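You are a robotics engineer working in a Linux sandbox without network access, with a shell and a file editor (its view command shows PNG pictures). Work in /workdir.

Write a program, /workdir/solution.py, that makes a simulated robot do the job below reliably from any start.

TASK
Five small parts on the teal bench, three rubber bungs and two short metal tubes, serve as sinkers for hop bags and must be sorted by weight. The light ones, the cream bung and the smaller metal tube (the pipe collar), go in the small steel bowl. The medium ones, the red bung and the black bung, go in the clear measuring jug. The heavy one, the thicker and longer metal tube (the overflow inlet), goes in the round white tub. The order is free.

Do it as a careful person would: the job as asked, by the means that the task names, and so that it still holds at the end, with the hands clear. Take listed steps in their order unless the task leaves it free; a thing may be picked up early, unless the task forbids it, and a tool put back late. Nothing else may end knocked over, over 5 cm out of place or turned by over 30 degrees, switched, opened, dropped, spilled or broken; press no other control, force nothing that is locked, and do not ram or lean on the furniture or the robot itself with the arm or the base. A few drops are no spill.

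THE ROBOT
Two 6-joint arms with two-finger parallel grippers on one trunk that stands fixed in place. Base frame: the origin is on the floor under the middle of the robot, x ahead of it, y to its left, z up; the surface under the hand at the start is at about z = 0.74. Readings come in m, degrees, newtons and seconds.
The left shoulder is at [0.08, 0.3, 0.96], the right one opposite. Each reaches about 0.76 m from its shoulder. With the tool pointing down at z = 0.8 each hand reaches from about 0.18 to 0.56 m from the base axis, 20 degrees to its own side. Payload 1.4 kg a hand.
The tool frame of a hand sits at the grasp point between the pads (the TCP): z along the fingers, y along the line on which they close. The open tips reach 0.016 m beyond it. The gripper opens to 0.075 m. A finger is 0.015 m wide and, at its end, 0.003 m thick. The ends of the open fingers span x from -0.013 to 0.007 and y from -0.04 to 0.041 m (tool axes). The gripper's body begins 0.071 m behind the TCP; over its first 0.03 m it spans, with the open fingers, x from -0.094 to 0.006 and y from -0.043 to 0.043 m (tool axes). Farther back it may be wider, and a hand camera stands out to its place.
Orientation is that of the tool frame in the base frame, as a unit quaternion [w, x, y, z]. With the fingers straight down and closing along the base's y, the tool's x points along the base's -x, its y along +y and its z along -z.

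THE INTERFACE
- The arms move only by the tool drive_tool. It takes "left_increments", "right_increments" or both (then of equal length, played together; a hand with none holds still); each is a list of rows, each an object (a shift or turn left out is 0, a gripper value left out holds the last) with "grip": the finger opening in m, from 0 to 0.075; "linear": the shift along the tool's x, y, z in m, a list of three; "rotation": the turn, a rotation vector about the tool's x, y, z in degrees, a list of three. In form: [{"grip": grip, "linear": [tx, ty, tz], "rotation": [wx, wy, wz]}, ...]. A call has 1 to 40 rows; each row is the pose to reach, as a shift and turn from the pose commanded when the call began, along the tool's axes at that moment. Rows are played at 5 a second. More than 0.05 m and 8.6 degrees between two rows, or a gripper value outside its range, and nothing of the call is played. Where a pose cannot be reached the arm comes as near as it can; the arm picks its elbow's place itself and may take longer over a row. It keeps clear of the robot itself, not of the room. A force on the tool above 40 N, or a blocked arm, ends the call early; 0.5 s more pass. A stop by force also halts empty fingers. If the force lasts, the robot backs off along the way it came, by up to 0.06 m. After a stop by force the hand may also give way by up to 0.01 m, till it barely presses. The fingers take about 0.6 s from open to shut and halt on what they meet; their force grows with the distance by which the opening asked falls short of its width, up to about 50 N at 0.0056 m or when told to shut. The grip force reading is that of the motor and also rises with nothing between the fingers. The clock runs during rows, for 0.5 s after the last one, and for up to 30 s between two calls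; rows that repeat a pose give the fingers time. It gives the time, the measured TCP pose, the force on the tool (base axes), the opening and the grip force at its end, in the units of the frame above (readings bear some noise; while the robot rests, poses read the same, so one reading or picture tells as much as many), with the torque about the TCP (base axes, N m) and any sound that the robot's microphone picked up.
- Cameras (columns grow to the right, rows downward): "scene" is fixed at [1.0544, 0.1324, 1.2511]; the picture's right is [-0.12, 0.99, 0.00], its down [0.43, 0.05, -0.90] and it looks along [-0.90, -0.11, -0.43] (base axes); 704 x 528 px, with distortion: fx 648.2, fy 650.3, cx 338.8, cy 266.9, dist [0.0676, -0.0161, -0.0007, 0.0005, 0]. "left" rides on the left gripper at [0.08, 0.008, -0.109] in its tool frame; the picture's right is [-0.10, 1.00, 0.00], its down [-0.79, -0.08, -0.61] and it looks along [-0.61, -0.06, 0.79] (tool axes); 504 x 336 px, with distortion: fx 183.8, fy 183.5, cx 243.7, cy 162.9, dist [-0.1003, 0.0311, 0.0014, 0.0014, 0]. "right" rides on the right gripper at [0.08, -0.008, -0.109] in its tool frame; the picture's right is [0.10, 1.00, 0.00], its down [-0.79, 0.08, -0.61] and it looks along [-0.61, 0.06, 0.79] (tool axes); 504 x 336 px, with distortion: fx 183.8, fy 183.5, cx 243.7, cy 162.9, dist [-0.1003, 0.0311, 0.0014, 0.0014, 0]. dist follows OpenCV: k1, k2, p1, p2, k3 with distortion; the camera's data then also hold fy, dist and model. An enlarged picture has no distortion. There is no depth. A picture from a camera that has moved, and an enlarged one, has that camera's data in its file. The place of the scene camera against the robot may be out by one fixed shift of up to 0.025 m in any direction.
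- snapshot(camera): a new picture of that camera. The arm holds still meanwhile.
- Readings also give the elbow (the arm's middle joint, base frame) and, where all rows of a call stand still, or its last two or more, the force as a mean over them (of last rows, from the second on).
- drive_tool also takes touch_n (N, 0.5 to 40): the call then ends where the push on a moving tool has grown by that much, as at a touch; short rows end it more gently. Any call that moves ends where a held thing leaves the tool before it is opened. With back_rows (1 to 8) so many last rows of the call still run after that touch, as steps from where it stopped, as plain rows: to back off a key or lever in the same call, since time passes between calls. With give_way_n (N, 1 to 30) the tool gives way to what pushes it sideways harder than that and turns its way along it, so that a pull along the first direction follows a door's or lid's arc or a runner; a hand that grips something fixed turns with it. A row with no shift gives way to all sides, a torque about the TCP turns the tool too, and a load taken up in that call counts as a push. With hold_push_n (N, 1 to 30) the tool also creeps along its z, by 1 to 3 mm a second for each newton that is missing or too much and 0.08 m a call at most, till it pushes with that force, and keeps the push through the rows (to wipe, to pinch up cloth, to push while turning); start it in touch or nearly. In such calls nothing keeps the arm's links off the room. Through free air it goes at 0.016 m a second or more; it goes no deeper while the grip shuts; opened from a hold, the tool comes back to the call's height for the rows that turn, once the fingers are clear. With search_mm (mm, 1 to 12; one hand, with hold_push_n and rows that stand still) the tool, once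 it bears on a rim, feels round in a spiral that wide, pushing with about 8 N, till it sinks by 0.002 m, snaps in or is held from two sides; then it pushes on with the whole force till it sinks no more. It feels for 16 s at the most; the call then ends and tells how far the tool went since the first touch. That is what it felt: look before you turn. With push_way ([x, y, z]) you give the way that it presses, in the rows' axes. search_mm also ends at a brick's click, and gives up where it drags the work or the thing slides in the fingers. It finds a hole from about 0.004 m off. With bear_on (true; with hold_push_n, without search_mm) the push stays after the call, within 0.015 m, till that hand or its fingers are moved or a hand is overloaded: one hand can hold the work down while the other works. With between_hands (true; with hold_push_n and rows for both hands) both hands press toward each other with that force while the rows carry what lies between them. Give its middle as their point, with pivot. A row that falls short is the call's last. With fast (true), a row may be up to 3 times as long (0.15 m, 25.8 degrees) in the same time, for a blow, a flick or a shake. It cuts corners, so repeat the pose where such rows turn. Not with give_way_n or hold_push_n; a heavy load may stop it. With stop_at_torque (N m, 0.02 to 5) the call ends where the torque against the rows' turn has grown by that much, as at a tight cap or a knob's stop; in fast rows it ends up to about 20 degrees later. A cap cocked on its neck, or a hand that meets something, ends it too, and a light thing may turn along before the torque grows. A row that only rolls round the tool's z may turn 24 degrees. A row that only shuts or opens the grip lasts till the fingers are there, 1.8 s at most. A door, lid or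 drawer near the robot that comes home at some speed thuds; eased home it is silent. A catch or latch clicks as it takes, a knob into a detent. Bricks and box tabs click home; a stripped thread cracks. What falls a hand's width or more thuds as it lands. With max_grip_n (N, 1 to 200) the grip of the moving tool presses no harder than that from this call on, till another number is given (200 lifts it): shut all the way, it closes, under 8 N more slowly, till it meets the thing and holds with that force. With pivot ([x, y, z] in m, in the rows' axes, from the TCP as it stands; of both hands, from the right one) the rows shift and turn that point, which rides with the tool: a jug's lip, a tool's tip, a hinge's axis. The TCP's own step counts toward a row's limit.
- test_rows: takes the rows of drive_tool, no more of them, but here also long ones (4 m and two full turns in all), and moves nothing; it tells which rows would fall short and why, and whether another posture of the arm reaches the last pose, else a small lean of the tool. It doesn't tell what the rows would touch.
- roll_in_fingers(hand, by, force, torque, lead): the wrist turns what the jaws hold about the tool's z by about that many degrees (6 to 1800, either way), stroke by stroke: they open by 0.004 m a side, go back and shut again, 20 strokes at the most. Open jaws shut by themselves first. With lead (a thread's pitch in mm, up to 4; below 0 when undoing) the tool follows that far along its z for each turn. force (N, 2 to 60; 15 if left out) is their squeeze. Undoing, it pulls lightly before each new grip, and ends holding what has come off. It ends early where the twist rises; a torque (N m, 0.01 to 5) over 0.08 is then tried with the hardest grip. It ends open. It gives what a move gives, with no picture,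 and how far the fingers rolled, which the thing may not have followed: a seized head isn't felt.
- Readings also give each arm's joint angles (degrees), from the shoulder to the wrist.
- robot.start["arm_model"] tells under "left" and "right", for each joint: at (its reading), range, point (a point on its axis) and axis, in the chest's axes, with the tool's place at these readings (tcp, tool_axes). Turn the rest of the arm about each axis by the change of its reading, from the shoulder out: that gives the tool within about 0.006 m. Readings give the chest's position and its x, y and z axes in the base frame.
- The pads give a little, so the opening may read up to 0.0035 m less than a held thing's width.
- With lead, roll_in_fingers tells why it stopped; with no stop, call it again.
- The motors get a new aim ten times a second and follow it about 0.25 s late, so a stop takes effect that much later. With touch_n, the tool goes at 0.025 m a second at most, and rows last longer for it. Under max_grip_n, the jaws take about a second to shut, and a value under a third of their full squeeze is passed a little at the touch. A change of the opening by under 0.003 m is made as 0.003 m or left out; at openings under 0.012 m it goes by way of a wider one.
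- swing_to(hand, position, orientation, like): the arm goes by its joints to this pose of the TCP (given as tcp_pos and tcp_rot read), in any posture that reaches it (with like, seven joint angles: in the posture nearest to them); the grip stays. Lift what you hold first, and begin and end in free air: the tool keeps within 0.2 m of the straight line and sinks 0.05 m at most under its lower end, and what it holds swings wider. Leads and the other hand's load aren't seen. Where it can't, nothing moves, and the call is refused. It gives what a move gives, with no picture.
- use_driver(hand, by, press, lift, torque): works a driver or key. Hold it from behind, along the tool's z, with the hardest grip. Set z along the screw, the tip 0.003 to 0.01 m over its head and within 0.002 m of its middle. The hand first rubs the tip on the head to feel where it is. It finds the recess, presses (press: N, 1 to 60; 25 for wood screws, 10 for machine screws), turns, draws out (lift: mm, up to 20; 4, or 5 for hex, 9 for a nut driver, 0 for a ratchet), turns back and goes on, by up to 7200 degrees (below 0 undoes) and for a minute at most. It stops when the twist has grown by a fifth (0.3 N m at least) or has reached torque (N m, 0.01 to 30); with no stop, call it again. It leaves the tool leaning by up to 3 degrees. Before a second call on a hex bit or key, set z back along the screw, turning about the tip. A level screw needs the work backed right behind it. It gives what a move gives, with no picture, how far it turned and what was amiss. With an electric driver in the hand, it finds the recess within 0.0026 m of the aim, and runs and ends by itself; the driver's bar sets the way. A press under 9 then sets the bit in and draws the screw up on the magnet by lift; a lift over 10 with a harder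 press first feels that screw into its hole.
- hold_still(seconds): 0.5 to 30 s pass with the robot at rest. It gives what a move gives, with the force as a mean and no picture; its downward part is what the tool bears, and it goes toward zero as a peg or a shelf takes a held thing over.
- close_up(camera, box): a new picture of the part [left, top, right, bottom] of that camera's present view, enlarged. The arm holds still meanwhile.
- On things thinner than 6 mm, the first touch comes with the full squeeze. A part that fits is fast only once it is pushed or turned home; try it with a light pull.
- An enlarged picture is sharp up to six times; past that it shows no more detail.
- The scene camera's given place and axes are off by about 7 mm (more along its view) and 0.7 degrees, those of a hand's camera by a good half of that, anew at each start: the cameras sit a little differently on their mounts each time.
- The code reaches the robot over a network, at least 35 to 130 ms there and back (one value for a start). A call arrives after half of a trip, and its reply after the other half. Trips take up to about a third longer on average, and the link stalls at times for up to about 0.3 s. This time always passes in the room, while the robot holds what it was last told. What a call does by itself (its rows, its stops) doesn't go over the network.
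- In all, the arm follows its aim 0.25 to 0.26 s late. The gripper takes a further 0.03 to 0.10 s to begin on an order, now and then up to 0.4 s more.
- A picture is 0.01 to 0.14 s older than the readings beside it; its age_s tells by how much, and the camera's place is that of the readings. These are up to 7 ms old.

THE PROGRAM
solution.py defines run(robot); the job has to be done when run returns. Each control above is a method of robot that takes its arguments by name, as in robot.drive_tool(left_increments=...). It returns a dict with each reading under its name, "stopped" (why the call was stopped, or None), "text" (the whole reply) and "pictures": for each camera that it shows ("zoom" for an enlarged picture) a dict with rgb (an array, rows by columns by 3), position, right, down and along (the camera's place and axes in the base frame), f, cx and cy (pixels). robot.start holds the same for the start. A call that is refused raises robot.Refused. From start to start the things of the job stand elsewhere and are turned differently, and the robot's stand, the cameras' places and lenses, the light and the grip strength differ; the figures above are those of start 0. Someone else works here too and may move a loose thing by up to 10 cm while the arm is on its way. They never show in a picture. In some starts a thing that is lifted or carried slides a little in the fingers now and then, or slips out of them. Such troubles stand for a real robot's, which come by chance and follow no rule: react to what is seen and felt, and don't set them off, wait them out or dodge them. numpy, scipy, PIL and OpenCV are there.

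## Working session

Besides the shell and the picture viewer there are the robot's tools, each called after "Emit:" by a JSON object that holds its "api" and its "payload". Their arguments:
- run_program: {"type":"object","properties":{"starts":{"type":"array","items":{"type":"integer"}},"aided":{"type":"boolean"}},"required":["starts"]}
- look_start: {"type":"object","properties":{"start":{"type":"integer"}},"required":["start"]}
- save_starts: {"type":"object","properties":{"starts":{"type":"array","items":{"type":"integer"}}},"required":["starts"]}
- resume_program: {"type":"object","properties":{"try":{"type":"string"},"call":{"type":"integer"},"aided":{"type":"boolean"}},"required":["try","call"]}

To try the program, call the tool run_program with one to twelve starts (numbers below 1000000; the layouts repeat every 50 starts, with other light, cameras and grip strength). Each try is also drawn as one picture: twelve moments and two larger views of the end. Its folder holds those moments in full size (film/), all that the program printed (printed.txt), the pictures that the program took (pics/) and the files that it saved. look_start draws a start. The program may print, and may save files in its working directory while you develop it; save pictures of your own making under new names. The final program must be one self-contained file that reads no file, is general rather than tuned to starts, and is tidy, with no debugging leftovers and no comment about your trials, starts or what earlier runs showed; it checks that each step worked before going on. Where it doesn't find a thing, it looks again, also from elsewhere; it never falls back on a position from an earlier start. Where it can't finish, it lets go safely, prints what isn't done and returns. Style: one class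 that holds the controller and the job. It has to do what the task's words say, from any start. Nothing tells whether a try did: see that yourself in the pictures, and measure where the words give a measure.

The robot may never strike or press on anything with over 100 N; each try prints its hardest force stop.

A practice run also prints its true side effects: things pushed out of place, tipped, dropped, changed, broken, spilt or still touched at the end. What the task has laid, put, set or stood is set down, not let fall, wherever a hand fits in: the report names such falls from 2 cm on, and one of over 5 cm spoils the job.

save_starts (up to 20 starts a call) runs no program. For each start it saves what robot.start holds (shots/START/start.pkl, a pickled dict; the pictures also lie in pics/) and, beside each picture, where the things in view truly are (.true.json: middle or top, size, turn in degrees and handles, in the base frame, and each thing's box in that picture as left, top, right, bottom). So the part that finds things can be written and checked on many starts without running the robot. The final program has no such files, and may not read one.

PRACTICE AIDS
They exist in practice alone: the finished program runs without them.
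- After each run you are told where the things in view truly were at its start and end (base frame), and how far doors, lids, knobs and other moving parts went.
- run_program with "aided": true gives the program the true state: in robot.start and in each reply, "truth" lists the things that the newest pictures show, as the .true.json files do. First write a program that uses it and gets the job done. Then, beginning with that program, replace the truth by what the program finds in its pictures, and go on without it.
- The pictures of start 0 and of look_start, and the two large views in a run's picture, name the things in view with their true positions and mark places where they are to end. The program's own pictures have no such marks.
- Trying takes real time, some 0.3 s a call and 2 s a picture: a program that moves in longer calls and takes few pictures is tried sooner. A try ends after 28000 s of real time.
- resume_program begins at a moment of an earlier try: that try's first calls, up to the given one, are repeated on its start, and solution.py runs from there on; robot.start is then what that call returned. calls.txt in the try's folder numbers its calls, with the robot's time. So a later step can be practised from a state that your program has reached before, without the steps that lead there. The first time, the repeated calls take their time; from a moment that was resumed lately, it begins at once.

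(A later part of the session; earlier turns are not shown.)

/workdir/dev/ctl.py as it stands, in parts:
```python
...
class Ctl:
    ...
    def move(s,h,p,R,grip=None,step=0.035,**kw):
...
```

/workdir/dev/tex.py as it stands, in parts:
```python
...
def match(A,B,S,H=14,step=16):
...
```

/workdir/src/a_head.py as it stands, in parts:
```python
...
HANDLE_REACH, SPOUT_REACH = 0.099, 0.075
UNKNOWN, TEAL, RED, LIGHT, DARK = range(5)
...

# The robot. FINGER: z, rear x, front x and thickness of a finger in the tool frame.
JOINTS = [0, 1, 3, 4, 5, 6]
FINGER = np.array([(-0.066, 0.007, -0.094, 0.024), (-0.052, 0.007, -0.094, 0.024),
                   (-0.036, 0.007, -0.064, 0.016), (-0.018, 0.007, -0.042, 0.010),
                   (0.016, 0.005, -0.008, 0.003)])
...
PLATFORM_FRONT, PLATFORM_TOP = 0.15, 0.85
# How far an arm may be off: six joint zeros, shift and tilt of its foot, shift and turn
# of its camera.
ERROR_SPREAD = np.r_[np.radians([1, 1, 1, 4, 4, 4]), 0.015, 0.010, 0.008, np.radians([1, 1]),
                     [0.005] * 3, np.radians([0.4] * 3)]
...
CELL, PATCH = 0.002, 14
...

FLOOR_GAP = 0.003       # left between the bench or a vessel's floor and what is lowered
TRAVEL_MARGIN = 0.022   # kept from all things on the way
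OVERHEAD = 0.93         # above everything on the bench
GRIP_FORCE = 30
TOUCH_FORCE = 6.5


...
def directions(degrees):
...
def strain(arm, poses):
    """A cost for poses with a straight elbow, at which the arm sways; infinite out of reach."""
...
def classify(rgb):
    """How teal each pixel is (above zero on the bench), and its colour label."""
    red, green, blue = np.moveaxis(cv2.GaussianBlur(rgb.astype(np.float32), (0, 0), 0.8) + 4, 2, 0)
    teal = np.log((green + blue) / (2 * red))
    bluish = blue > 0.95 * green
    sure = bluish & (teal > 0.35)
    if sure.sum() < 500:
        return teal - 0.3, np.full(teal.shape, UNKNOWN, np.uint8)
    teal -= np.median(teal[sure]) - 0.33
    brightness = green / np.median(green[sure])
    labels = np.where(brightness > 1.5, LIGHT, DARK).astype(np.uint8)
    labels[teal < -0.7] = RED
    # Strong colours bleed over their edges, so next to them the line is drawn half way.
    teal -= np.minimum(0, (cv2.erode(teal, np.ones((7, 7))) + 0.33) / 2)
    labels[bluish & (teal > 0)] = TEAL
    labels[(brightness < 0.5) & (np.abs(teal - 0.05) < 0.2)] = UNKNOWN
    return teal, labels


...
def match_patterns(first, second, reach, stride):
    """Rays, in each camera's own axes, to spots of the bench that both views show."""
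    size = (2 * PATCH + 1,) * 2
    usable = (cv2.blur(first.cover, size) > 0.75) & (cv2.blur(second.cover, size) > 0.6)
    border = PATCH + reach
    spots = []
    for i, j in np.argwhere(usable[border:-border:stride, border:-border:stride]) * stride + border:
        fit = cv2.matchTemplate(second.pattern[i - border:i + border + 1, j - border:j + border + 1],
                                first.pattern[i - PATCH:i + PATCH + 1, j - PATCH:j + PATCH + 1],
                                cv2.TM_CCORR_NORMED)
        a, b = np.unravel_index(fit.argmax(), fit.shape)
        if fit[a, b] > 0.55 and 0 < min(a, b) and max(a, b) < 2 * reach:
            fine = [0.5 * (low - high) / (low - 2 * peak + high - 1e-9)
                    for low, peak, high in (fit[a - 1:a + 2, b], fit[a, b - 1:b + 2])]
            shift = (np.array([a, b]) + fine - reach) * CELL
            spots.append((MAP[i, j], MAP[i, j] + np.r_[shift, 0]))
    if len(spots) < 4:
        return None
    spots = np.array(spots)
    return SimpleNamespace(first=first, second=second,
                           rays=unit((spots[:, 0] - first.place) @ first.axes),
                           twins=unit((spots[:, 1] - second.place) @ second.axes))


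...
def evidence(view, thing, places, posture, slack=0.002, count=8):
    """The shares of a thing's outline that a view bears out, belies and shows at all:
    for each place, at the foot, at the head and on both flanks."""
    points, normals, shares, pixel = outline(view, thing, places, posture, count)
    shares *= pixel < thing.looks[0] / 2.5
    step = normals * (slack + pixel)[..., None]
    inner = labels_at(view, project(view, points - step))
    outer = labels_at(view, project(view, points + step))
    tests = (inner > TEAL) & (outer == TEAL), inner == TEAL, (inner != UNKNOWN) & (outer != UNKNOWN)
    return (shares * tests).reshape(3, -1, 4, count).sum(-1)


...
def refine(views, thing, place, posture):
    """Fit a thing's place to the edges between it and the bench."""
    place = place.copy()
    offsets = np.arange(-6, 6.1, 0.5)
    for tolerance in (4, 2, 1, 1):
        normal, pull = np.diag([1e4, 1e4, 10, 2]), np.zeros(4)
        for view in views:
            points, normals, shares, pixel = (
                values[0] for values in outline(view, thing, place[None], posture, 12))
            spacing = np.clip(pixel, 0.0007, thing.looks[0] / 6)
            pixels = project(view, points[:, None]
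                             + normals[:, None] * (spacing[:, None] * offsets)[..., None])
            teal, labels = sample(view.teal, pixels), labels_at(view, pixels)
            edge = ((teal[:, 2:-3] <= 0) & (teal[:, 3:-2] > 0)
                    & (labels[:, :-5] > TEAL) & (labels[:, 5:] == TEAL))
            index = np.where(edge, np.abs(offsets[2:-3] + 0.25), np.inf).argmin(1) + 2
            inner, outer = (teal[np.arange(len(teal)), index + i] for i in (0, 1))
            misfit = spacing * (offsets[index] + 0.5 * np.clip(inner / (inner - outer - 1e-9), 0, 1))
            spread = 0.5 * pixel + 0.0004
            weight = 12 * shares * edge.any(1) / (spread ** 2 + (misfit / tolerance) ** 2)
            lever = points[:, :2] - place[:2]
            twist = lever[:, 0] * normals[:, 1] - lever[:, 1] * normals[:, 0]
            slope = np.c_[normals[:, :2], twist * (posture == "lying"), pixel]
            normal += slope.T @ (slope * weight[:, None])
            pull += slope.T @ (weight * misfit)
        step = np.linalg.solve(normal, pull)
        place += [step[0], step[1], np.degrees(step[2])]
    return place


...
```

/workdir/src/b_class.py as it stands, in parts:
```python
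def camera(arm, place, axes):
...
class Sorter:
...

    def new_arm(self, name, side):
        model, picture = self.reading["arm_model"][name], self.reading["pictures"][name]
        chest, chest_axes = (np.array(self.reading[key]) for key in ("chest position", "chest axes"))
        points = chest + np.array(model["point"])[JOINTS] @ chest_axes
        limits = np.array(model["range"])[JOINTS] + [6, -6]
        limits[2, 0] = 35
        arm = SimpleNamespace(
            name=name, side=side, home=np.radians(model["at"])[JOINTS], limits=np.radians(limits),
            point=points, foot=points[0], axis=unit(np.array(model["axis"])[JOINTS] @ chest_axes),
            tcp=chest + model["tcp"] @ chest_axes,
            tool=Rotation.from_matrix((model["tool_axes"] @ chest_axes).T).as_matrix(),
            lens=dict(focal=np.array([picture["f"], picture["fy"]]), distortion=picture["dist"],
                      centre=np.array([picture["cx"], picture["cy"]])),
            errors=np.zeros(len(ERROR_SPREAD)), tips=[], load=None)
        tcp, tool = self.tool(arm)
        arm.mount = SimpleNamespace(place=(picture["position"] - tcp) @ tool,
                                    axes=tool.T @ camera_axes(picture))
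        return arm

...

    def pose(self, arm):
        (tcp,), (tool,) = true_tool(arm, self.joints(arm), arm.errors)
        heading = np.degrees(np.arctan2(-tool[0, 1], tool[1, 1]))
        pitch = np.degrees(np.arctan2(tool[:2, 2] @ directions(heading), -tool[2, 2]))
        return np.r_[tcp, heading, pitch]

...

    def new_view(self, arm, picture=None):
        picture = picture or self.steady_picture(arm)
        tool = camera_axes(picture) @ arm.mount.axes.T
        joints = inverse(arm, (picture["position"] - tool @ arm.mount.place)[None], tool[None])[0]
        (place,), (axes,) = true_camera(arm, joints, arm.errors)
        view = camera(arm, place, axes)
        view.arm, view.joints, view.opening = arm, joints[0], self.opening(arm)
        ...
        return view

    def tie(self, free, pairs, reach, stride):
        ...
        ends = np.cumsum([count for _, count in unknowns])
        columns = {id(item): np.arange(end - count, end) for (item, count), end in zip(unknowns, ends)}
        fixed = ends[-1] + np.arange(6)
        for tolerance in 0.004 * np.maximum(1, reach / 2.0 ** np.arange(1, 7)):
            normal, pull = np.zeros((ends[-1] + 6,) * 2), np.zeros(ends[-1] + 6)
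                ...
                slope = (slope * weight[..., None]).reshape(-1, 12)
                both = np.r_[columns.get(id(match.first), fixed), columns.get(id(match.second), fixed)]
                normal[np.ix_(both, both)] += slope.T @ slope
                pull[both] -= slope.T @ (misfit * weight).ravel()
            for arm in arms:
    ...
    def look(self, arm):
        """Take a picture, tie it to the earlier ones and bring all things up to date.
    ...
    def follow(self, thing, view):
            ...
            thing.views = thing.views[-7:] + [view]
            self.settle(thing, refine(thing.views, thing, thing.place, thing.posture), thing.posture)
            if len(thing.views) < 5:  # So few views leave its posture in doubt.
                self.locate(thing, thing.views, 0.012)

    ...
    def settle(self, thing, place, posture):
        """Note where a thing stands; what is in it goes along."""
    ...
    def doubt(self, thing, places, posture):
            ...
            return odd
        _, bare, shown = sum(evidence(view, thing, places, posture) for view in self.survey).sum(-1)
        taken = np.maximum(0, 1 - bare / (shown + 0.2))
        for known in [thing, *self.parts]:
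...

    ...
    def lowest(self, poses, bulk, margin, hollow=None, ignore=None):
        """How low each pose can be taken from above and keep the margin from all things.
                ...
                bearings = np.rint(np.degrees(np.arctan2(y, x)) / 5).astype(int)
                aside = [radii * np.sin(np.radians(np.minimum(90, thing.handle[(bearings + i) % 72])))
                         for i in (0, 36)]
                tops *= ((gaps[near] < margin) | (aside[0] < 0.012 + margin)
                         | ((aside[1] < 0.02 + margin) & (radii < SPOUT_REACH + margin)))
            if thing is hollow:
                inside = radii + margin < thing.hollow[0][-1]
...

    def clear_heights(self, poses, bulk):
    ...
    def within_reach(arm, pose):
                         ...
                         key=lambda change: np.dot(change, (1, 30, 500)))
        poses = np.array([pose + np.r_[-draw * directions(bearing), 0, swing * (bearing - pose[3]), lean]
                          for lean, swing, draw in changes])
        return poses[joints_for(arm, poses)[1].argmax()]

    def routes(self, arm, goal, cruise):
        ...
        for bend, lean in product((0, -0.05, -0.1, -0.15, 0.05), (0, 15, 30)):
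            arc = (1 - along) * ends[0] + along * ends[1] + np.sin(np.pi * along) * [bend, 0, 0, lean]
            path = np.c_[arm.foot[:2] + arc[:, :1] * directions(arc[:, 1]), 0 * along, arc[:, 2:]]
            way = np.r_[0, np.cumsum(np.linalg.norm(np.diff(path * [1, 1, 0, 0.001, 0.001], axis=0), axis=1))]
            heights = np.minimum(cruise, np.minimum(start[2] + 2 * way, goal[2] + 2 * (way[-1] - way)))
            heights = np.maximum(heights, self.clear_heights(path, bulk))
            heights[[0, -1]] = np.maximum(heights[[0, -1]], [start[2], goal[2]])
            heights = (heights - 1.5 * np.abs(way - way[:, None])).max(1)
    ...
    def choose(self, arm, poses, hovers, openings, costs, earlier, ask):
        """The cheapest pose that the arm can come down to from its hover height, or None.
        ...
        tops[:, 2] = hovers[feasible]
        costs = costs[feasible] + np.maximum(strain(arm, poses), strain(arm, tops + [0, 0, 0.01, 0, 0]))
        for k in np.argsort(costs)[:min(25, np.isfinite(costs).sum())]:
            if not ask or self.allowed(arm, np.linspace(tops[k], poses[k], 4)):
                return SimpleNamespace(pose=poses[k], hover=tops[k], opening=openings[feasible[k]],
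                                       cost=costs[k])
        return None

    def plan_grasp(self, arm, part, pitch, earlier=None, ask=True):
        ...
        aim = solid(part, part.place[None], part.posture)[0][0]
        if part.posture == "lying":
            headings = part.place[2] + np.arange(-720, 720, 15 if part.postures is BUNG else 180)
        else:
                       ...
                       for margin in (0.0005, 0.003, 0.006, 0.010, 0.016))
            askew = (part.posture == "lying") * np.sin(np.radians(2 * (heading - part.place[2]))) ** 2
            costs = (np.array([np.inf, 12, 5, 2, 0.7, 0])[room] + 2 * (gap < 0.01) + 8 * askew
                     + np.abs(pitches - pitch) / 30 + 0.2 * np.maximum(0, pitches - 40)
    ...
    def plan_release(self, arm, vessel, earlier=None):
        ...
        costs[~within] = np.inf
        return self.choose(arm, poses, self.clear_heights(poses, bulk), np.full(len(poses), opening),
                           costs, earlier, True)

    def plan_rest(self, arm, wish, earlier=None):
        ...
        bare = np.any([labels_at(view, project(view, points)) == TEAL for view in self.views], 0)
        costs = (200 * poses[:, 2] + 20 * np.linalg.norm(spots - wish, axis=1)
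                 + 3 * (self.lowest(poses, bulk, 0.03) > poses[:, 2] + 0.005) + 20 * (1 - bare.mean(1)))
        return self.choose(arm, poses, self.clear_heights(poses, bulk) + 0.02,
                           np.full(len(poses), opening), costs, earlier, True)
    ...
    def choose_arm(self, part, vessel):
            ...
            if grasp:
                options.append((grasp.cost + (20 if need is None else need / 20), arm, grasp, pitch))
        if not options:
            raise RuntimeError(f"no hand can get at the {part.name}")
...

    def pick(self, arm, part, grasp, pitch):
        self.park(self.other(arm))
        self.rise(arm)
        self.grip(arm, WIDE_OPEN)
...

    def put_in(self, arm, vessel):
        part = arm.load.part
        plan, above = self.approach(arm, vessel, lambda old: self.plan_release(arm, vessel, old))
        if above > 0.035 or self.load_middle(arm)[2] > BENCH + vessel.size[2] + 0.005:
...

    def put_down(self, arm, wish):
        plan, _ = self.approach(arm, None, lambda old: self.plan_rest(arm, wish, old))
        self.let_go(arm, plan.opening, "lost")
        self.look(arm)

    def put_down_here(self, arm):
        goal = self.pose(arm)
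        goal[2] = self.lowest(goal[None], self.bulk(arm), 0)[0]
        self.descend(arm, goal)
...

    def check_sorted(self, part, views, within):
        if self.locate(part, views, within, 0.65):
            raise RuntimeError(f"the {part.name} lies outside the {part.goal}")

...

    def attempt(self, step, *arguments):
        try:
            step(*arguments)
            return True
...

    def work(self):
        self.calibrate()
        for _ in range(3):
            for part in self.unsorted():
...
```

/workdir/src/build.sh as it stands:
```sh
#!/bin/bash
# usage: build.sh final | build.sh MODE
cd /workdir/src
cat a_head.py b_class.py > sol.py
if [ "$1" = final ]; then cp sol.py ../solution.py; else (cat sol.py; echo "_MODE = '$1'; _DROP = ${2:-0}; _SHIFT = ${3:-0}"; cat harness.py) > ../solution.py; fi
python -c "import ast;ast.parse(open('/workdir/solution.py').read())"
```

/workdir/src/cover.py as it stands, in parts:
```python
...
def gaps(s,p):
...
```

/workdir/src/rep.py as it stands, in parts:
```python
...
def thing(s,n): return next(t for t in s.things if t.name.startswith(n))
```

```bash
cd /workdir; grep -n "overflow" runs/018_start79/trace.txt | cut -c1-200 | tail -12; for s in 68 71 73 79; do echo == $s; grep -A6 "INJECTED SHIFT measuring" runs/018_start$s/trace.txt | cut -c1-200; done
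```

```text
7:[ 40 t=  50.0] search overflow inlet views 14 within None score 0.94 [ 0.4   -0.191 -0.693] lying (4.6s)
11:   white tub[ 0.542 -0.311  0.   ] steel bowl[0.616 0.208 0.   ] measuring jug[0.576 0.034 0.   ] black bung[ 0.41  -0.074  0.   ] red bung[ 0.328 -0.115  0.   ] cream bung[0.441 0.128 0.   ] overf
72:[128 t= 167.2] choose_arm === overflow inlet [ 0.401 -0.19  -0.646] lying right pitch 20.0 (0.1s)
83:[151 t= 193.3]       in hand overflow inlet [2. 1. 1.] w 0.0265 [0.394, -0.191, 0.783] 91
102:[180 t= 220.1] search overflow inlet views 1 within 0.15 score 0.16 [ 0.568 -0.197 18.164] lying (0.1s)
170:[294 t= 350.7] search overflow inlet views 6 within None score -0.48 [ 0.707 -0.495 10.003] lying (1.6s)
== 68
[202 t= 236.8]    INJECTED SHIFT measuring jug [-0.03  -0.051]
[203 t= 236.8] plan_release [  0.575   0.013   0.87  -30.     45.   ] hover 0.950 open 0.057 cost 87.2 (0.5s)
[205 t= 243.4]       in hand black bung [ 1. -3.  1.] w 0.0422 [0.575, 0.004, 0.95] 25
[206 t= 243.4] look l [  0.573   0.009   0.958 -29.919  45.432] stray 0.0mm 0.00 FREE | white*+2,-1 steel.-0,+1 measu.-28,-51 red.+1,+0 (0.3s)
[207 t= 243.4] search measuring jug views 1 within 0.12 score 0.50 [0.594 0.07  0.   ] upright (0.1s)
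[207 t= 243.4] look r [ 0.293 -0.419  0.96   5.193 10.862] stray 0.7mm 0.17 tied | white*+2,-1 steel.-0,+1 measu*+2,+1 red*+1,+0 (0.8s)
[208 t= 243.4] plan_release [  0.607   0.062   0.873 -30.     50.   ] hover 0.950 open 0.057 cost 88.9 (0.5s)
== 71
[200 t= 234.9]    INJECTED SHIFT measuring jug [-0.04  -0.023]
[201 t= 234.9] plan_release [  0.542   0.005   0.87  -30.     45.   ] hover 0.951 open 0.057 cost 86.8 (0.5s)
[204 t= 240.9] look l [  0.541   0.009   0.959 -29.904  44.935] stray 0.0mm 0.00 FREE | white*+1,-1 steel.-0,-0 measu.-39,-23 red.+0,-2 (0.3s)
[205 t= 240.9] search measuring jug views 1 within 0.12 score 0.39 [0.572 0.035 0.   ] upright (0.1s)
[205 t= 240.9] look r [ 0.291 -0.42   0.962  5.18  10.432] stray 0.5mm 0.13 tied | white*+1,-1 steel.-0,-0 measu? red*+0,-2 (0.9s)
[208 t= 244.9] search measuring jug views 1 within 0.12 score 0.64 [0.571 0.034 0.   ] upright (0.1s)
[208 t= 244.9] look l [  0.509   0.025   0.952 -31.077  26.093] stray 0.8mm 0.18 tied | white*+1,-2 steel.-0,-0 measu*+1,-1 red.+0,-2 (0.5s)
== 73
[217 t= 268.5]    INJECTED SHIFT measuring jug [-0.078 -0.036]
[218 t= 268.5] plan_release [  0.545   0.043   0.868 -30.     40.   ] hover 0.947 open 0.055 cost 86.7 (0.5s)
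[222 t= 275.1] search measuring jug views 1 within 0.12 score 0.39 [0.615 0.083 0.   ] upright (0.0s)
[222 t= 275.1] look l [  0.544   0.047   0.959 -29.263  40.311] stray 0.7mm 0.25 tied | white*+1,-2 steel.+1,+1 measu? red.+1,-1 (0.4s)
[223 t= 275.1] search measuring jug views 1 within 0.12 score 0.47 [0.617 0.084 0.   ] upright (0.1s)
[223 t= 275.1] look r [ 0.291 -0.42   0.962  4.849 10.428] stray 0.4mm 0.08 tied | white*+1,-2 steel.+1,+1 measu*+3,+1 red*+1,-1 (0.8s)
[224 t= 275.1] plan_release [  0.628   0.081   0.873 -15.     50.   ] hover 0.948 open 0.055 cost 89.4 (0.5s)
== 79
[205 t= 250.7]    INJECTED SHIFT measuring jug [-0.068 -0.02 ]
[206 t= 250.7] plan_release [  0.516   0.01    0.865 -30.     35.   ] hover 0.948 open 0.055 cost 86.3 (0.5s)
[210 t= 257.1] search measuring jug views 1 within 0.12 score 0.67 [0.576 0.035 0.   ] upright (0.0s)
[210 t= 257.1] look l [  0.513   0.008   0.951 -30.295  35.027] stray 0.9mm 0.31 tied | white*+0,-3 steel*-1,+0 measu*+2,+0 red.-0,-1 (0.5s)
[211 t= 257.1] plan_release [  0.586   0.029   0.87  -30.     45.   ] hover 0.949 open 0.055 cost 88.6 (0.5s)
[213 t= 260.2]       in hand black bung [ 1. -2.  0.] w 0.0424 [0.585, 0.028, 0.952] 25
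[214 t= 260.2] search measuring jug views 2 within 0.012 score 0.59 [0.576 0.035 0.   ] upright (0.0s)
```

```bash
cd /workdir; sed -n 83,103p runs/018_start79/trace.txt | cut -c1-200; ls runs/018_start79 runs/018_start79/film
```

```text
[151 t= 193.3]       in hand overflow inlet [2. 1. 1.] w 0.0265 [0.394, -0.191, 0.783] 91
[152 t= 193.3] look r [ 0.391 -0.192  0.79  -0.176 18.978] stray 0.3mm 0.12 tied | white.+4,-4 steel.-0,+0 measu.+2,-1 black*+0,-0 red*+0,-0 (0.5s)
[153 t= 193.3] look l [ 0.291  0.418  0.963 -4.786 10.761] stray 0.5mm 0.18 tied | white.+4,-4 steel*-0,+0 measu*+2,-1 black*-0,-1 red*+0,-0 (0.7s)
[153 t= 193.3]    INJECTED SHIFT white tub [-0.027  0.096]
[154 t= 193.3] plan_release [ 0.514 -0.216  0.766 15.    20.   ] hover 0.881 open 0.035 cost 76.1 (0.5s)
[158 t= 199.6] search white tub views 1 within 0.12 score 0.66 [ 0.544 -0.308  0.   ] upright (0.0s)
[158 t= 199.6] look r [ 0.516 -0.214  0.891 14.679 21.028] stray 0.7mm 0.15 tied | white*+3,-1 steel.-0,+0 measu*+2,-1 black*-0,-0 red.+0,-0 (0.4s)
[159 t= 199.6] plan_release [ 0.54  -0.308  0.766  0.    20.   ] hover 0.881 open 0.035 cost 77.5 (0.4s)
[162 t= 202.7] search white tub views 2 within 0.012 score 0.73 [ 0.54  -0.309  0.   ] upright (0.0s)
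[162 t= 202.7] look r [ 0.54  -0.307  0.882  0.724 20.07 ] stray 0.7mm 0.11 tied | white*-1,-2 steel.-0,+0 measu*+1,-0 black.-0,-0 red.+0,-0 (0.4s)
[163 t= 202.7] plan_release [ 0.539 -0.309  0.766  0.    20.   ] hover 0.881 open 0.035 cost 76.1 (0.4s)
[174 t= 214.7] descend off [ 0.8 -0.2 -0.9  0.1  0.1] F [-1.3, 0.2, 0.6] elbow 83.0 (0.1s)
[175 t= 214.7] search white tub views 3 within 0.012 score 0.70 [ 0.541 -0.309  0.   ] upright (0.0s)
[175 t= 214.7] look r [ 0.54  -0.309  0.765  0.085 20.055] stray 0.8mm 0.14 tied | white*+0,-2 steel.-0,+0 measu.+1,-0 black.-0,-0 red.+0,-0 (0.3s)
[176 t= 214.7] plan_release [ 0.541 -0.309  0.766  0.    20.   ] hover 0.881 open 0.035 cost 76.2 (0.4s)
[177 t= 216.8] grip 0.000 -> 0.0265 26.4N (0.0s)
[178 t= 218.2] grip 0.035 -> 0.0354 0.1N (0.0s)
[180 t= 220.1] search white tub views 4 within 0.012 score 0.74 [ 0.541 -0.309  0.   ] upright (0.0s)
[180 t= 220.1] look r [ 0.539 -0.309  0.868 -0.136 19.227] stray 1.0mm 0.14 tied | white*+0,-2 steel.-0,+0 measu*+1,-0 black.-0,-0 red.+0,-0 (0.4s)
[180 t= 220.1] search overflow inlet views 1 within 0.15 score 0.16 [ 0.568 -0.197 18.164] lying (0.1s)
[181 t= 221.8] choose_arm === black bung [ 0.41  -0.073  0.   ] upright left pitch 15 (0.6s)
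runs/018_start79:
calls.txt
film
film.png
log.pkl
pics
printed.txt
solution.py
trace.txt

runs/018_start79/film:
00_0s.png
01_25s.png
02_67s.png
03_83s.png
04_99s.png
05_125s.png
06_148s.png
07_187s.png
08_220s.png
09_260s.png
10_324s.png
11_366s.png
```

View /workdir/runs/018_start79/film.png

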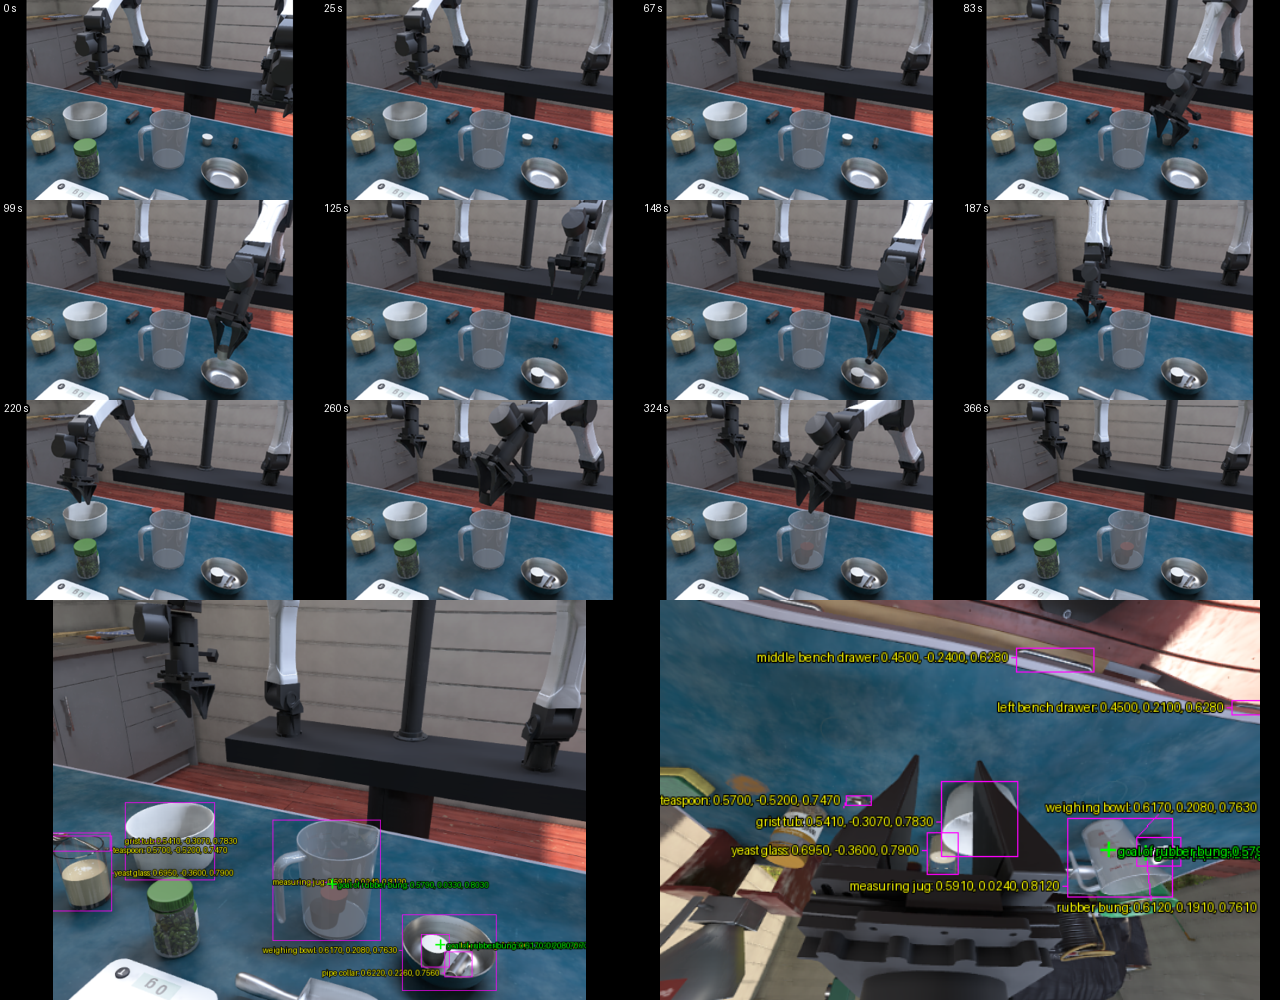

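```bash
cd /workdir; cat src/show.py; ls runs/018_start79/pics | head -80 | tr '\n' ' '
```

```text
import pickle,sys,numpy as np,cv2
sys.path.insert(0,'/workdir/dev');sys.path.insert(0,'/workdir/src')
import sol
from rep import PAL
log=pickle.load(open(f'/workdir/runs/{sys.argv[1]}/log.pkl','rb'))
ims=[];lab='-l' in sys.argv
for a in sys.argv[2:]:
    if a=='-l': continue
    n,kw,r=log[int(a)];p=r['pictures'][kw['camera']]['rgb']
    im=np.ascontiguousarray((255*(p[...,::-1]/255.)**0.75).astype(np.uint8));cv2.putText(im,a,(5,20),0,0.7,(0,255,0),2)
    ims.append(im)
    if lab: ims.append(PAL[sol.classify(p)[1]])
c=2 if lab or len(ims)<=4 else 3
while len(ims)%c: ims.append(ims[0]*0)
cv2.imwrite('/tmp/s.png',np.vstack([np.hstack(ims[i:i+c]) for i in range(0,len(ims),c)]))
000_left.json 000_left.png 000_right.json 000_right.png 000_scene.json 000_scene.png 003_left.json 003_left.png 006_left.json 006_left.png 010_left.json 010_left.png 013_left.json 013_left.png 017_left.json 017_left.png 020_left.json 020_left.png 026_right.json 026_right.png 029_right.json 029_right.png 033_right.json 033_right.png 036_right.json 036_right.png 040_right.json 040_right.png 043_right.json 043_right.png 051_left.json 051_left.png 057_left.json 057_left.png 066_left.json 066_left.png 071_left.json 071_left.png 072_right.json 072_right.png 078_left.json 078_left.png 082_left.json 082_left.png 094_left.json 094_left.png 095_right.json 095_right.png 102_left.json 102_left.png 108_left.json 108_left.png 113_left.json 113_left.png 121_left.json 121_left.png 126_left.json 126_left.png 127_right.json 127_right.png 132_left.json 132_left.png 142_left.json 142_left.png 143_right.json 143_right.png 149_left.json 149_left.png 157_right.json 157_right.png 162_right.json 162_right.png 172_right.json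 172_right.png 176_right.json 176_right.png 177_left.json 177_left.png 183_right.json 183_right.png 
```

```bash
cd /workdir; export OMP_NUM_THREADS=1 OPENBLAS_NUM_THREADS=1; python src/show.py 018_start79 175 180; grep -n "look r" runs/018_start79/trace.txt | tail -4 | cut -c1-100
```

```text
149:[253 t= 299.4] look r [ 0.291 -0.42   0.964  4.68  10.828] stray 0.5mm 0.10 tied | white*+1,-4 s
165:[288 t= 343.2] look r [ 0.359 -0.299  0.952  0.292  0.721] stray 0.8mm 0.26 tied | white.+2,-5 s
166:[291 t= 347.1] look r [ 0.472 -0.102  0.966 29.573 29.279] stray 1.2mm 0.18 tied | white.+2,-5 s
167:[294 t= 350.7] look r [ 0.271 -0.059  0.95  20.28  -5.015] stray 1.1mm 0.26 tied | white*+2,-6 s
```

View /tmp/s.png

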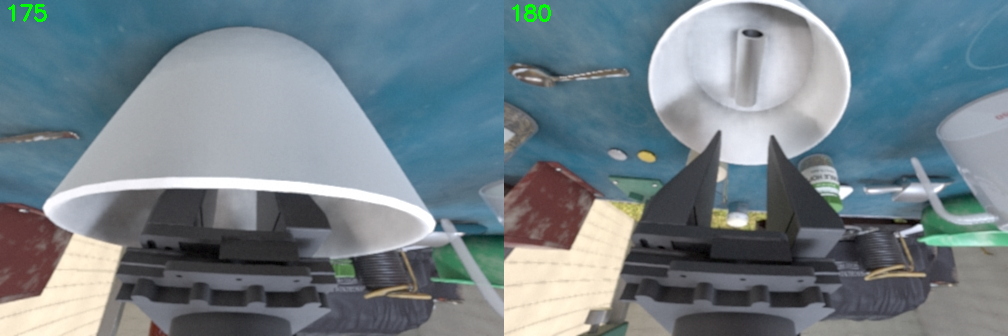

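```bash
cd /workdir/src; cp a_head.py /tmp/a_head_old.py; cp b_class.py /tmp/b_class_old.py; awk 'length>99 {print FILENAME":"FNR": "length}' a_head.py b_class.py; python -m pyflakes sol.py 2>&1 | head; python --version
```

```text
a_head.py:316: 100
a_head.py:317: 101
a_head.py:389: 100
a_head.py:418: 101
b_class.py:67: 101
b_class.py:231: 103
b_class.py:239: 103
b_class.py:329: 101
b_class.py:403: 100
b_class.py:466: 102
b_class.py:485: 105
b_class.py:496: 102
b_class.py:498: 110
b_class.py:499: 103
b_class.py:523: 104
b_class.py:553: 102
b_class.py:587: 101
b_class.py:602: 104
b_class.py:624: 101
python3.13: No module named pyflakes
Python 3.13.15
```

```bash
cd /workdir/src; cat > /tmp/tidy.py <<'EOF'
def sub(path, pairs):
    s = open(path).read()
    for old, new in pairs:
        assert s.count(old) == 1, (path, s.count(old), old)
        s = s.replace(old, new)
    open(path, 'w').write(s)

sub('a_head.py', [
("""    for i, j in np.argwhere(usable[border:-border:stride, border:-border:stride]) * stride + border:
        fit = cv2.matchTemplate(second.pattern[i - border:i + border + 1, j - border:j + border + 1],
                                first.pattern[i - PATCH:i + PATCH + 1, j - PATCH:j + PATCH + 1],
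                                cv2.TM_CCORR_NORMED)
""",
"""    for i, j in border + stride * np.argwhere(usable[inner, inner]):
        patch = first.pattern[i - PATCH:i + PATCH + 1, j - PATCH:j + PATCH + 1]
        field = second.pattern[i - border:i + border + 1, j - border:j + border + 1]
        fit = cv2.matchTemplate(field, patch, cv2.TM_CCORR_NORMED)
"""),
("""    border = PATCH + reach
""", """    border = PATCH + reach
    inner = slice(border, -border, stride)
"""),
("""    tests = (inner > TEAL) & (outer == TEAL), inner == TEAL, (inner != UNKNOWN) & (outer != UNKNOWN)
""", """    tests = ((inner > TEAL) & (outer == TEAL), inner == TEAL,
             (inner != UNKNOWN) & (outer != UNKNOWN))
"""),
("""            misfit = spacing * (offsets[index] + 0.5 * np.clip(inner / (inner - outer - 1e-9), 0, 1))
""", """            crossing = np.clip(inner / (inner - outer - 1e-9), 0, 1)
            misfit = spacing * (offsets[index] + 0.5 * crossing)
"""),
("""    red, green, blue = np.moveaxis(cv2.GaussianBlur(rgb.astype(np.float32), (0, 0), 0.8) + 4, 2, 0)
""", """    smooth = cv2.GaussianBlur(rgb.astype(np.float32), (0, 0), 0.8) + 4
    red, green, blue = np.moveaxis(smooth, 2, 0)
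"""),
("""FINGER = np.array(""", """FINGER = np.array("""),
("""# The robot. FINGER: z, rear x, front x and thickness of a finger in the tool frame.
JOINTS = [0, 1, 3, 4, 5, 6]
""", """# The robot. JOINTS: those of the seven readings that move.
# FINGER: z, rear x, front x and thickness of a finger in the tool frame.
JOINTS = [0, 1, 3, 4, 5, 6]
"""),
("""# How far an arm may be off: six joint zeros, shift and tilt of its foot, shift and turn
# of its camera.
""", """# How far an arm may be off: six joint zeros, shift and tilt of its foot, shift and turn
# of its camera. Then how far a single view may be shifted and turned besides.
"""),
("""FLOOR_GAP = 0.003       # left between the bench or a vessel's floor and what is lowered
TRAVEL_MARGIN = 0.022   # kept from all things on the way
OVERHEAD = 0.93         # above everything on the bench
GRIP_FORCE = 30
TOUCH_FORCE = 6.5
""", """FLOOR_GAP = 0.003       # left between the bench or a vessel's floor and what is lowered
TRAVEL_MARGIN = 0.022   # kept from all things on the way
OVERHEAD = 0.93         # above everything on the bench
GRIP_FORCE = 30
TOUCH_FORCE = 6.5       # upward force that tells that a lowered hand rests on something
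"""),
])

sub('b_class.py', [
("""        chest, chest_axes = (np.array(self.reading[key]) for key in ("chest position", "chest axes"))
""", """        chest = np.array(self.reading["chest position"])
        chest_axes = np.array(self.reading["chest axes"])
"""),
("""        columns = {id(item): np.arange(end - count, end) for (item, count), end in zip(unknowns, ends)}
""", """        columns = {id(item): np.arange(end - count, end)
                   for (item, count), end in zip(unknowns, ends)}
"""),
("""                both = np.r_[columns.get(id(match.first), fixed), columns.get(id(match.second), fixed)]
""", """                both = np.r_[columns.get(id(match.first), fixed),
                             columns.get(id(match.second), fixed)]
"""),
("""            self.settle(thing, refine(thing.views, thing, thing.place, thing.posture), thing.posture)
""", """            place = refine(thing.views, thing, thing.place, thing.posture)
            self.settle(thing, place, thing.posture)
"""),
("""        _, bare, shown = sum(evidence(view, thing, places, posture) for view in self.survey).sum(-1)
""", """        _, bare, shown = sum(evidence(view, thing, places, posture).sum(-1)
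                             for view in self.survey)
"""),
("""                aside = [radii * np.sin(np.radians(np.minimum(90, thing.handle[(bearings + i) % 72])))
                         for i in (0, 36)]
                tops *= ((gaps[near] < margin) | (aside[0] < 0.012 + margin)
                         | ((aside[1] < 0.02 + margin) & (radii < SPOUT_REACH + margin)))
""", """                angles = thing.handle[np.array([bearings, bearings + 36]) % 72]
                off_handle, off_spout = radii * np.sin(np.radians(np.minimum(90, angles)))
                tops *= ((gaps[near] < margin) | (off_handle < 0.012 + margin)
                         | ((off_spout < 0.02 + margin) & (radii < SPOUT_REACH + margin)))
"""),
("""        poses = np.array([pose + np.r_[-draw * directions(bearing), 0, swing * (bearing - pose[3]), lean]
                          for lean, swing, draw in changes])
""", """        poses = pose + [(*-draw * directions(bearing), 0, swing * (bearing - pose[3]), lean)
                        for lean, swing, draw in changes]
"""),
("""            arc = (1 - along) * ends[0] + along * ends[1] + np.sin(np.pi * along) * [bend, 0, 0, lean]
""", """            arc = (1 - along) * ends[0] + along * ends[1]
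            arc += np.sin(np.pi * along) * [bend, 0, 0, lean]
"""),
("""            way = np.r_[0, np.cumsum(np.linalg.norm(np.diff(path * [1, 1, 0, 0.001, 0.001], axis=0), axis=1))]
            heights = np.minimum(cruise, np.minimum(start[2] + 2 * way, goal[2] + 2 * (way[-1] - way)))
            heights = np.maximum(heights, self.clear_heights(path, bulk))
""", """            steps = np.diff(path * [1, 1, 0, 0.001, 0.001], axis=0)
            way = np.r_[0, np.cumsum(np.linalg.norm(steps, axis=1))]
            ramps = np.minimum(start[2] + 2 * way, goal[2] + 2 * (way[-1] - way))
            heights = np.maximum(np.minimum(cruise, ramps), self.clear_heights(path, bulk))
"""),
("""        costs = costs[feasible] + np.maximum(strain(arm, poses), strain(arm, tops + [0, 0, 0.01, 0, 0]))
""", """        costs = costs[feasible] + np.maximum(strain(arm, poses),
                                             strain(arm, tops + [0, 0, 0.01, 0, 0]))
"""),
("""                return SimpleNamespace(pose=poses[k], hover=tops[k], opening=openings[feasible[k]],
                                       cost=costs[k])
""", """                return SimpleNamespace(pose=poses[k], hover=tops[k], cost=costs[k],
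                                       opening=openings[feasible[k]])
"""),
("""            askew = (part.posture == "lying") * np.sin(np.radians(2 * (heading - part.place[2]))) ** 2
""", """            askew = np.sin(np.radians(2 * (heading - part.place[2]))) ** 2 * lying
"""),
("""        if part.posture == "lying":
            headings = part.place[2]""", """        lying = part.posture == "lying"
        if lying:
            headings = part.place[2]"""),
("""        return self.choose(arm, poses, self.clear_heights(poses, bulk), np.full(len(poses), opening),
                           costs, earlier, True)
""", """        return self.choose(arm, poses, self.clear_heights(poses, bulk),
                           np.full(len(poses), opening), costs, earlier, True)
"""),
("""        costs = (200 * poses[:, 2] + 20 * np.linalg.norm(spots - wish, axis=1)
                 + 3 * (self.lowest(poses, bulk, 0.03) > poses[:, 2] + 0.005) + 20 * (1 - bare.mean(1)))
""", """        cramped = self.lowest(poses, bulk, 0.03) > poses[:, 2] + 0.005
        costs = (200 * poses[:, 2] + 20 * np.linalg.norm(spots - wish, axis=1)
                 + 3 * cramped + 20 * (1 - bare.mean(1)))
"""),
("""                options.append((grasp.cost + (20 if need is None else need / 20), arm, grasp, pitch))
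""", """                cost = grasp.cost + (20 if need is None else need / 20)
                options.append((cost, arm, grasp, pitch))
"""),
("""    def new_arm(self, name, side):
""", """    def new_arm(self, name, side):
        \"\"\"An arm's joints, its camera, its errors as far as known and what it holds.\"\"\"
"""),
("""    def pose(self, arm):
""", """    def pose(self, arm):
        \"\"\"The hand's true pose.\"\"\"
"""),
("""    def new_view(self, arm, picture=None):
""", """    def new_view(self, arm, picture=None):
        \"\"\"A picture's colour labels, with the true place and axes of its camera.\"\"\"
"""),
("""    def pick(self, arm, part, grasp, pitch):
""", """    def pick(self, arm, part, grasp, pitch):
        \"\"\"Grasp the part, check by the opening that the fingers have it, and lift it.\"\"\"
"""),
("""    def put_in(self, arm, vessel):
""", """    def put_in(self, arm, vessel):
        \"\"\"Lower the load as far into the vessel as the hand fits, let go and look.\"\"\"
"""),
("""    def put_down(self, arm, wish):
""", """    def put_down(self, arm, wish):
        \"\"\"Set the load on free bench near the wished point.\"\"\"
"""),
("""    def put_down_here(self, arm):
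""", """    def put_down_here(self, arm):
        \"\"\"The last resort: lower the load onto whatever is under it.\"\"\"
"""),
("""    def check_sorted(self, part, views, within):
""", """    def check_sorted(self, part, views, within):
        \"\"\"A part that these views show on the bench has to be sorted again.\"\"\"
"""),
("""    def attempt(self, step, *arguments):
""", """    def attempt(self, step, *arguments):
        \"\"\"Run a step and tell whether it worked.\"\"\"
"""),
("""    def work(self):
""", """    def work(self):
        \"\"\"Sort all parts, with a few tries for each, and end with the hands empty and clear.\"\"\"
"""),
])
EOF
python /tmp/tidy.py; ./build.sh work 0 0; awk 'length>99 {print FILENAME":"FNR": "length}' a_head.py b_class.py; python - <<'EOF'
import ast,re
src=open('/workdir/src/sol.py').read()
t=ast.parse(src)
names=[n.name for n in ast.walk(t) if isinstance(n,ast.FunctionDef)]
consts=[x.id for n in t.body if isinstance(n,ast.Assign) for tg in n.targets for x in ast.walk(tg) if isinstance(x,ast.Name)]
for n in names+consts:
    if len(re.findall(r'\b'+n+r'\b',src))<2: print('unused',n)
EOF
grep -n "JOINTS" sol.py
```

```text
unused run
unused __init__
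50:# The robot. JOINTS: those of the seven readings that move.
52:JOINTS = [0, 1, 3, 4, 5, 6]
517:        points = chest + np.array(model["point"])[JOINTS] @ chest_axes
518:        limits = np.array(model["range"])[JOINTS] + [6, -6]
521:            name=name, side=side, home=np.radians(model["at"])[JOINTS], limits=np.radians(limits),
522:            point=points, foot=points[0], axis=unit(np.array(model["axis"])[JOINTS] @ chest_axes),
```

```bash
cd /workdir; export OMP_NUM_THREADS=1 OPENBLAS_NUM_THREADS=1; grep -m1 "INJECTED" runs/018_start68/trace.txt runs/018_start71/trace.txt | cut -c1-100; python src/replay.py 018_start68 018_start71 2>&1 | grep -v peak
```

```text
runs/018_start68/trace.txt:[102 t= 129.6]    INJECTED SHIFT steel bowl [-0.096  0.   ]
runs/018_start71/trace.txt:[ 61 t=  85.2]    INJECTED SHIFT steel bowl [-0.06  -0.055]
018_start68 diverged (104, 'drive_tool', 'test_rows') worst 0.091
018_start71 diverged (63, 'rows') worst 0.068
```

```bash
cd /workdir; src/build.sh work 0.6 0; tail -c 300 solution.py | head -3; grep -n "^_MODE" solution.py
```

```text
.say(_tb.format_exc()); print(_tb.format_exc()[-600:])
    spy.say('cpu', _time.process_time() - t)
    print('calls', len(spy.log), 'clock', spy.clock, 'cpu %.0f' % (_time.process_time() - t))
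1256:_MODE = 'work'; _DROP = 0.6; _SHIFT = 0
```

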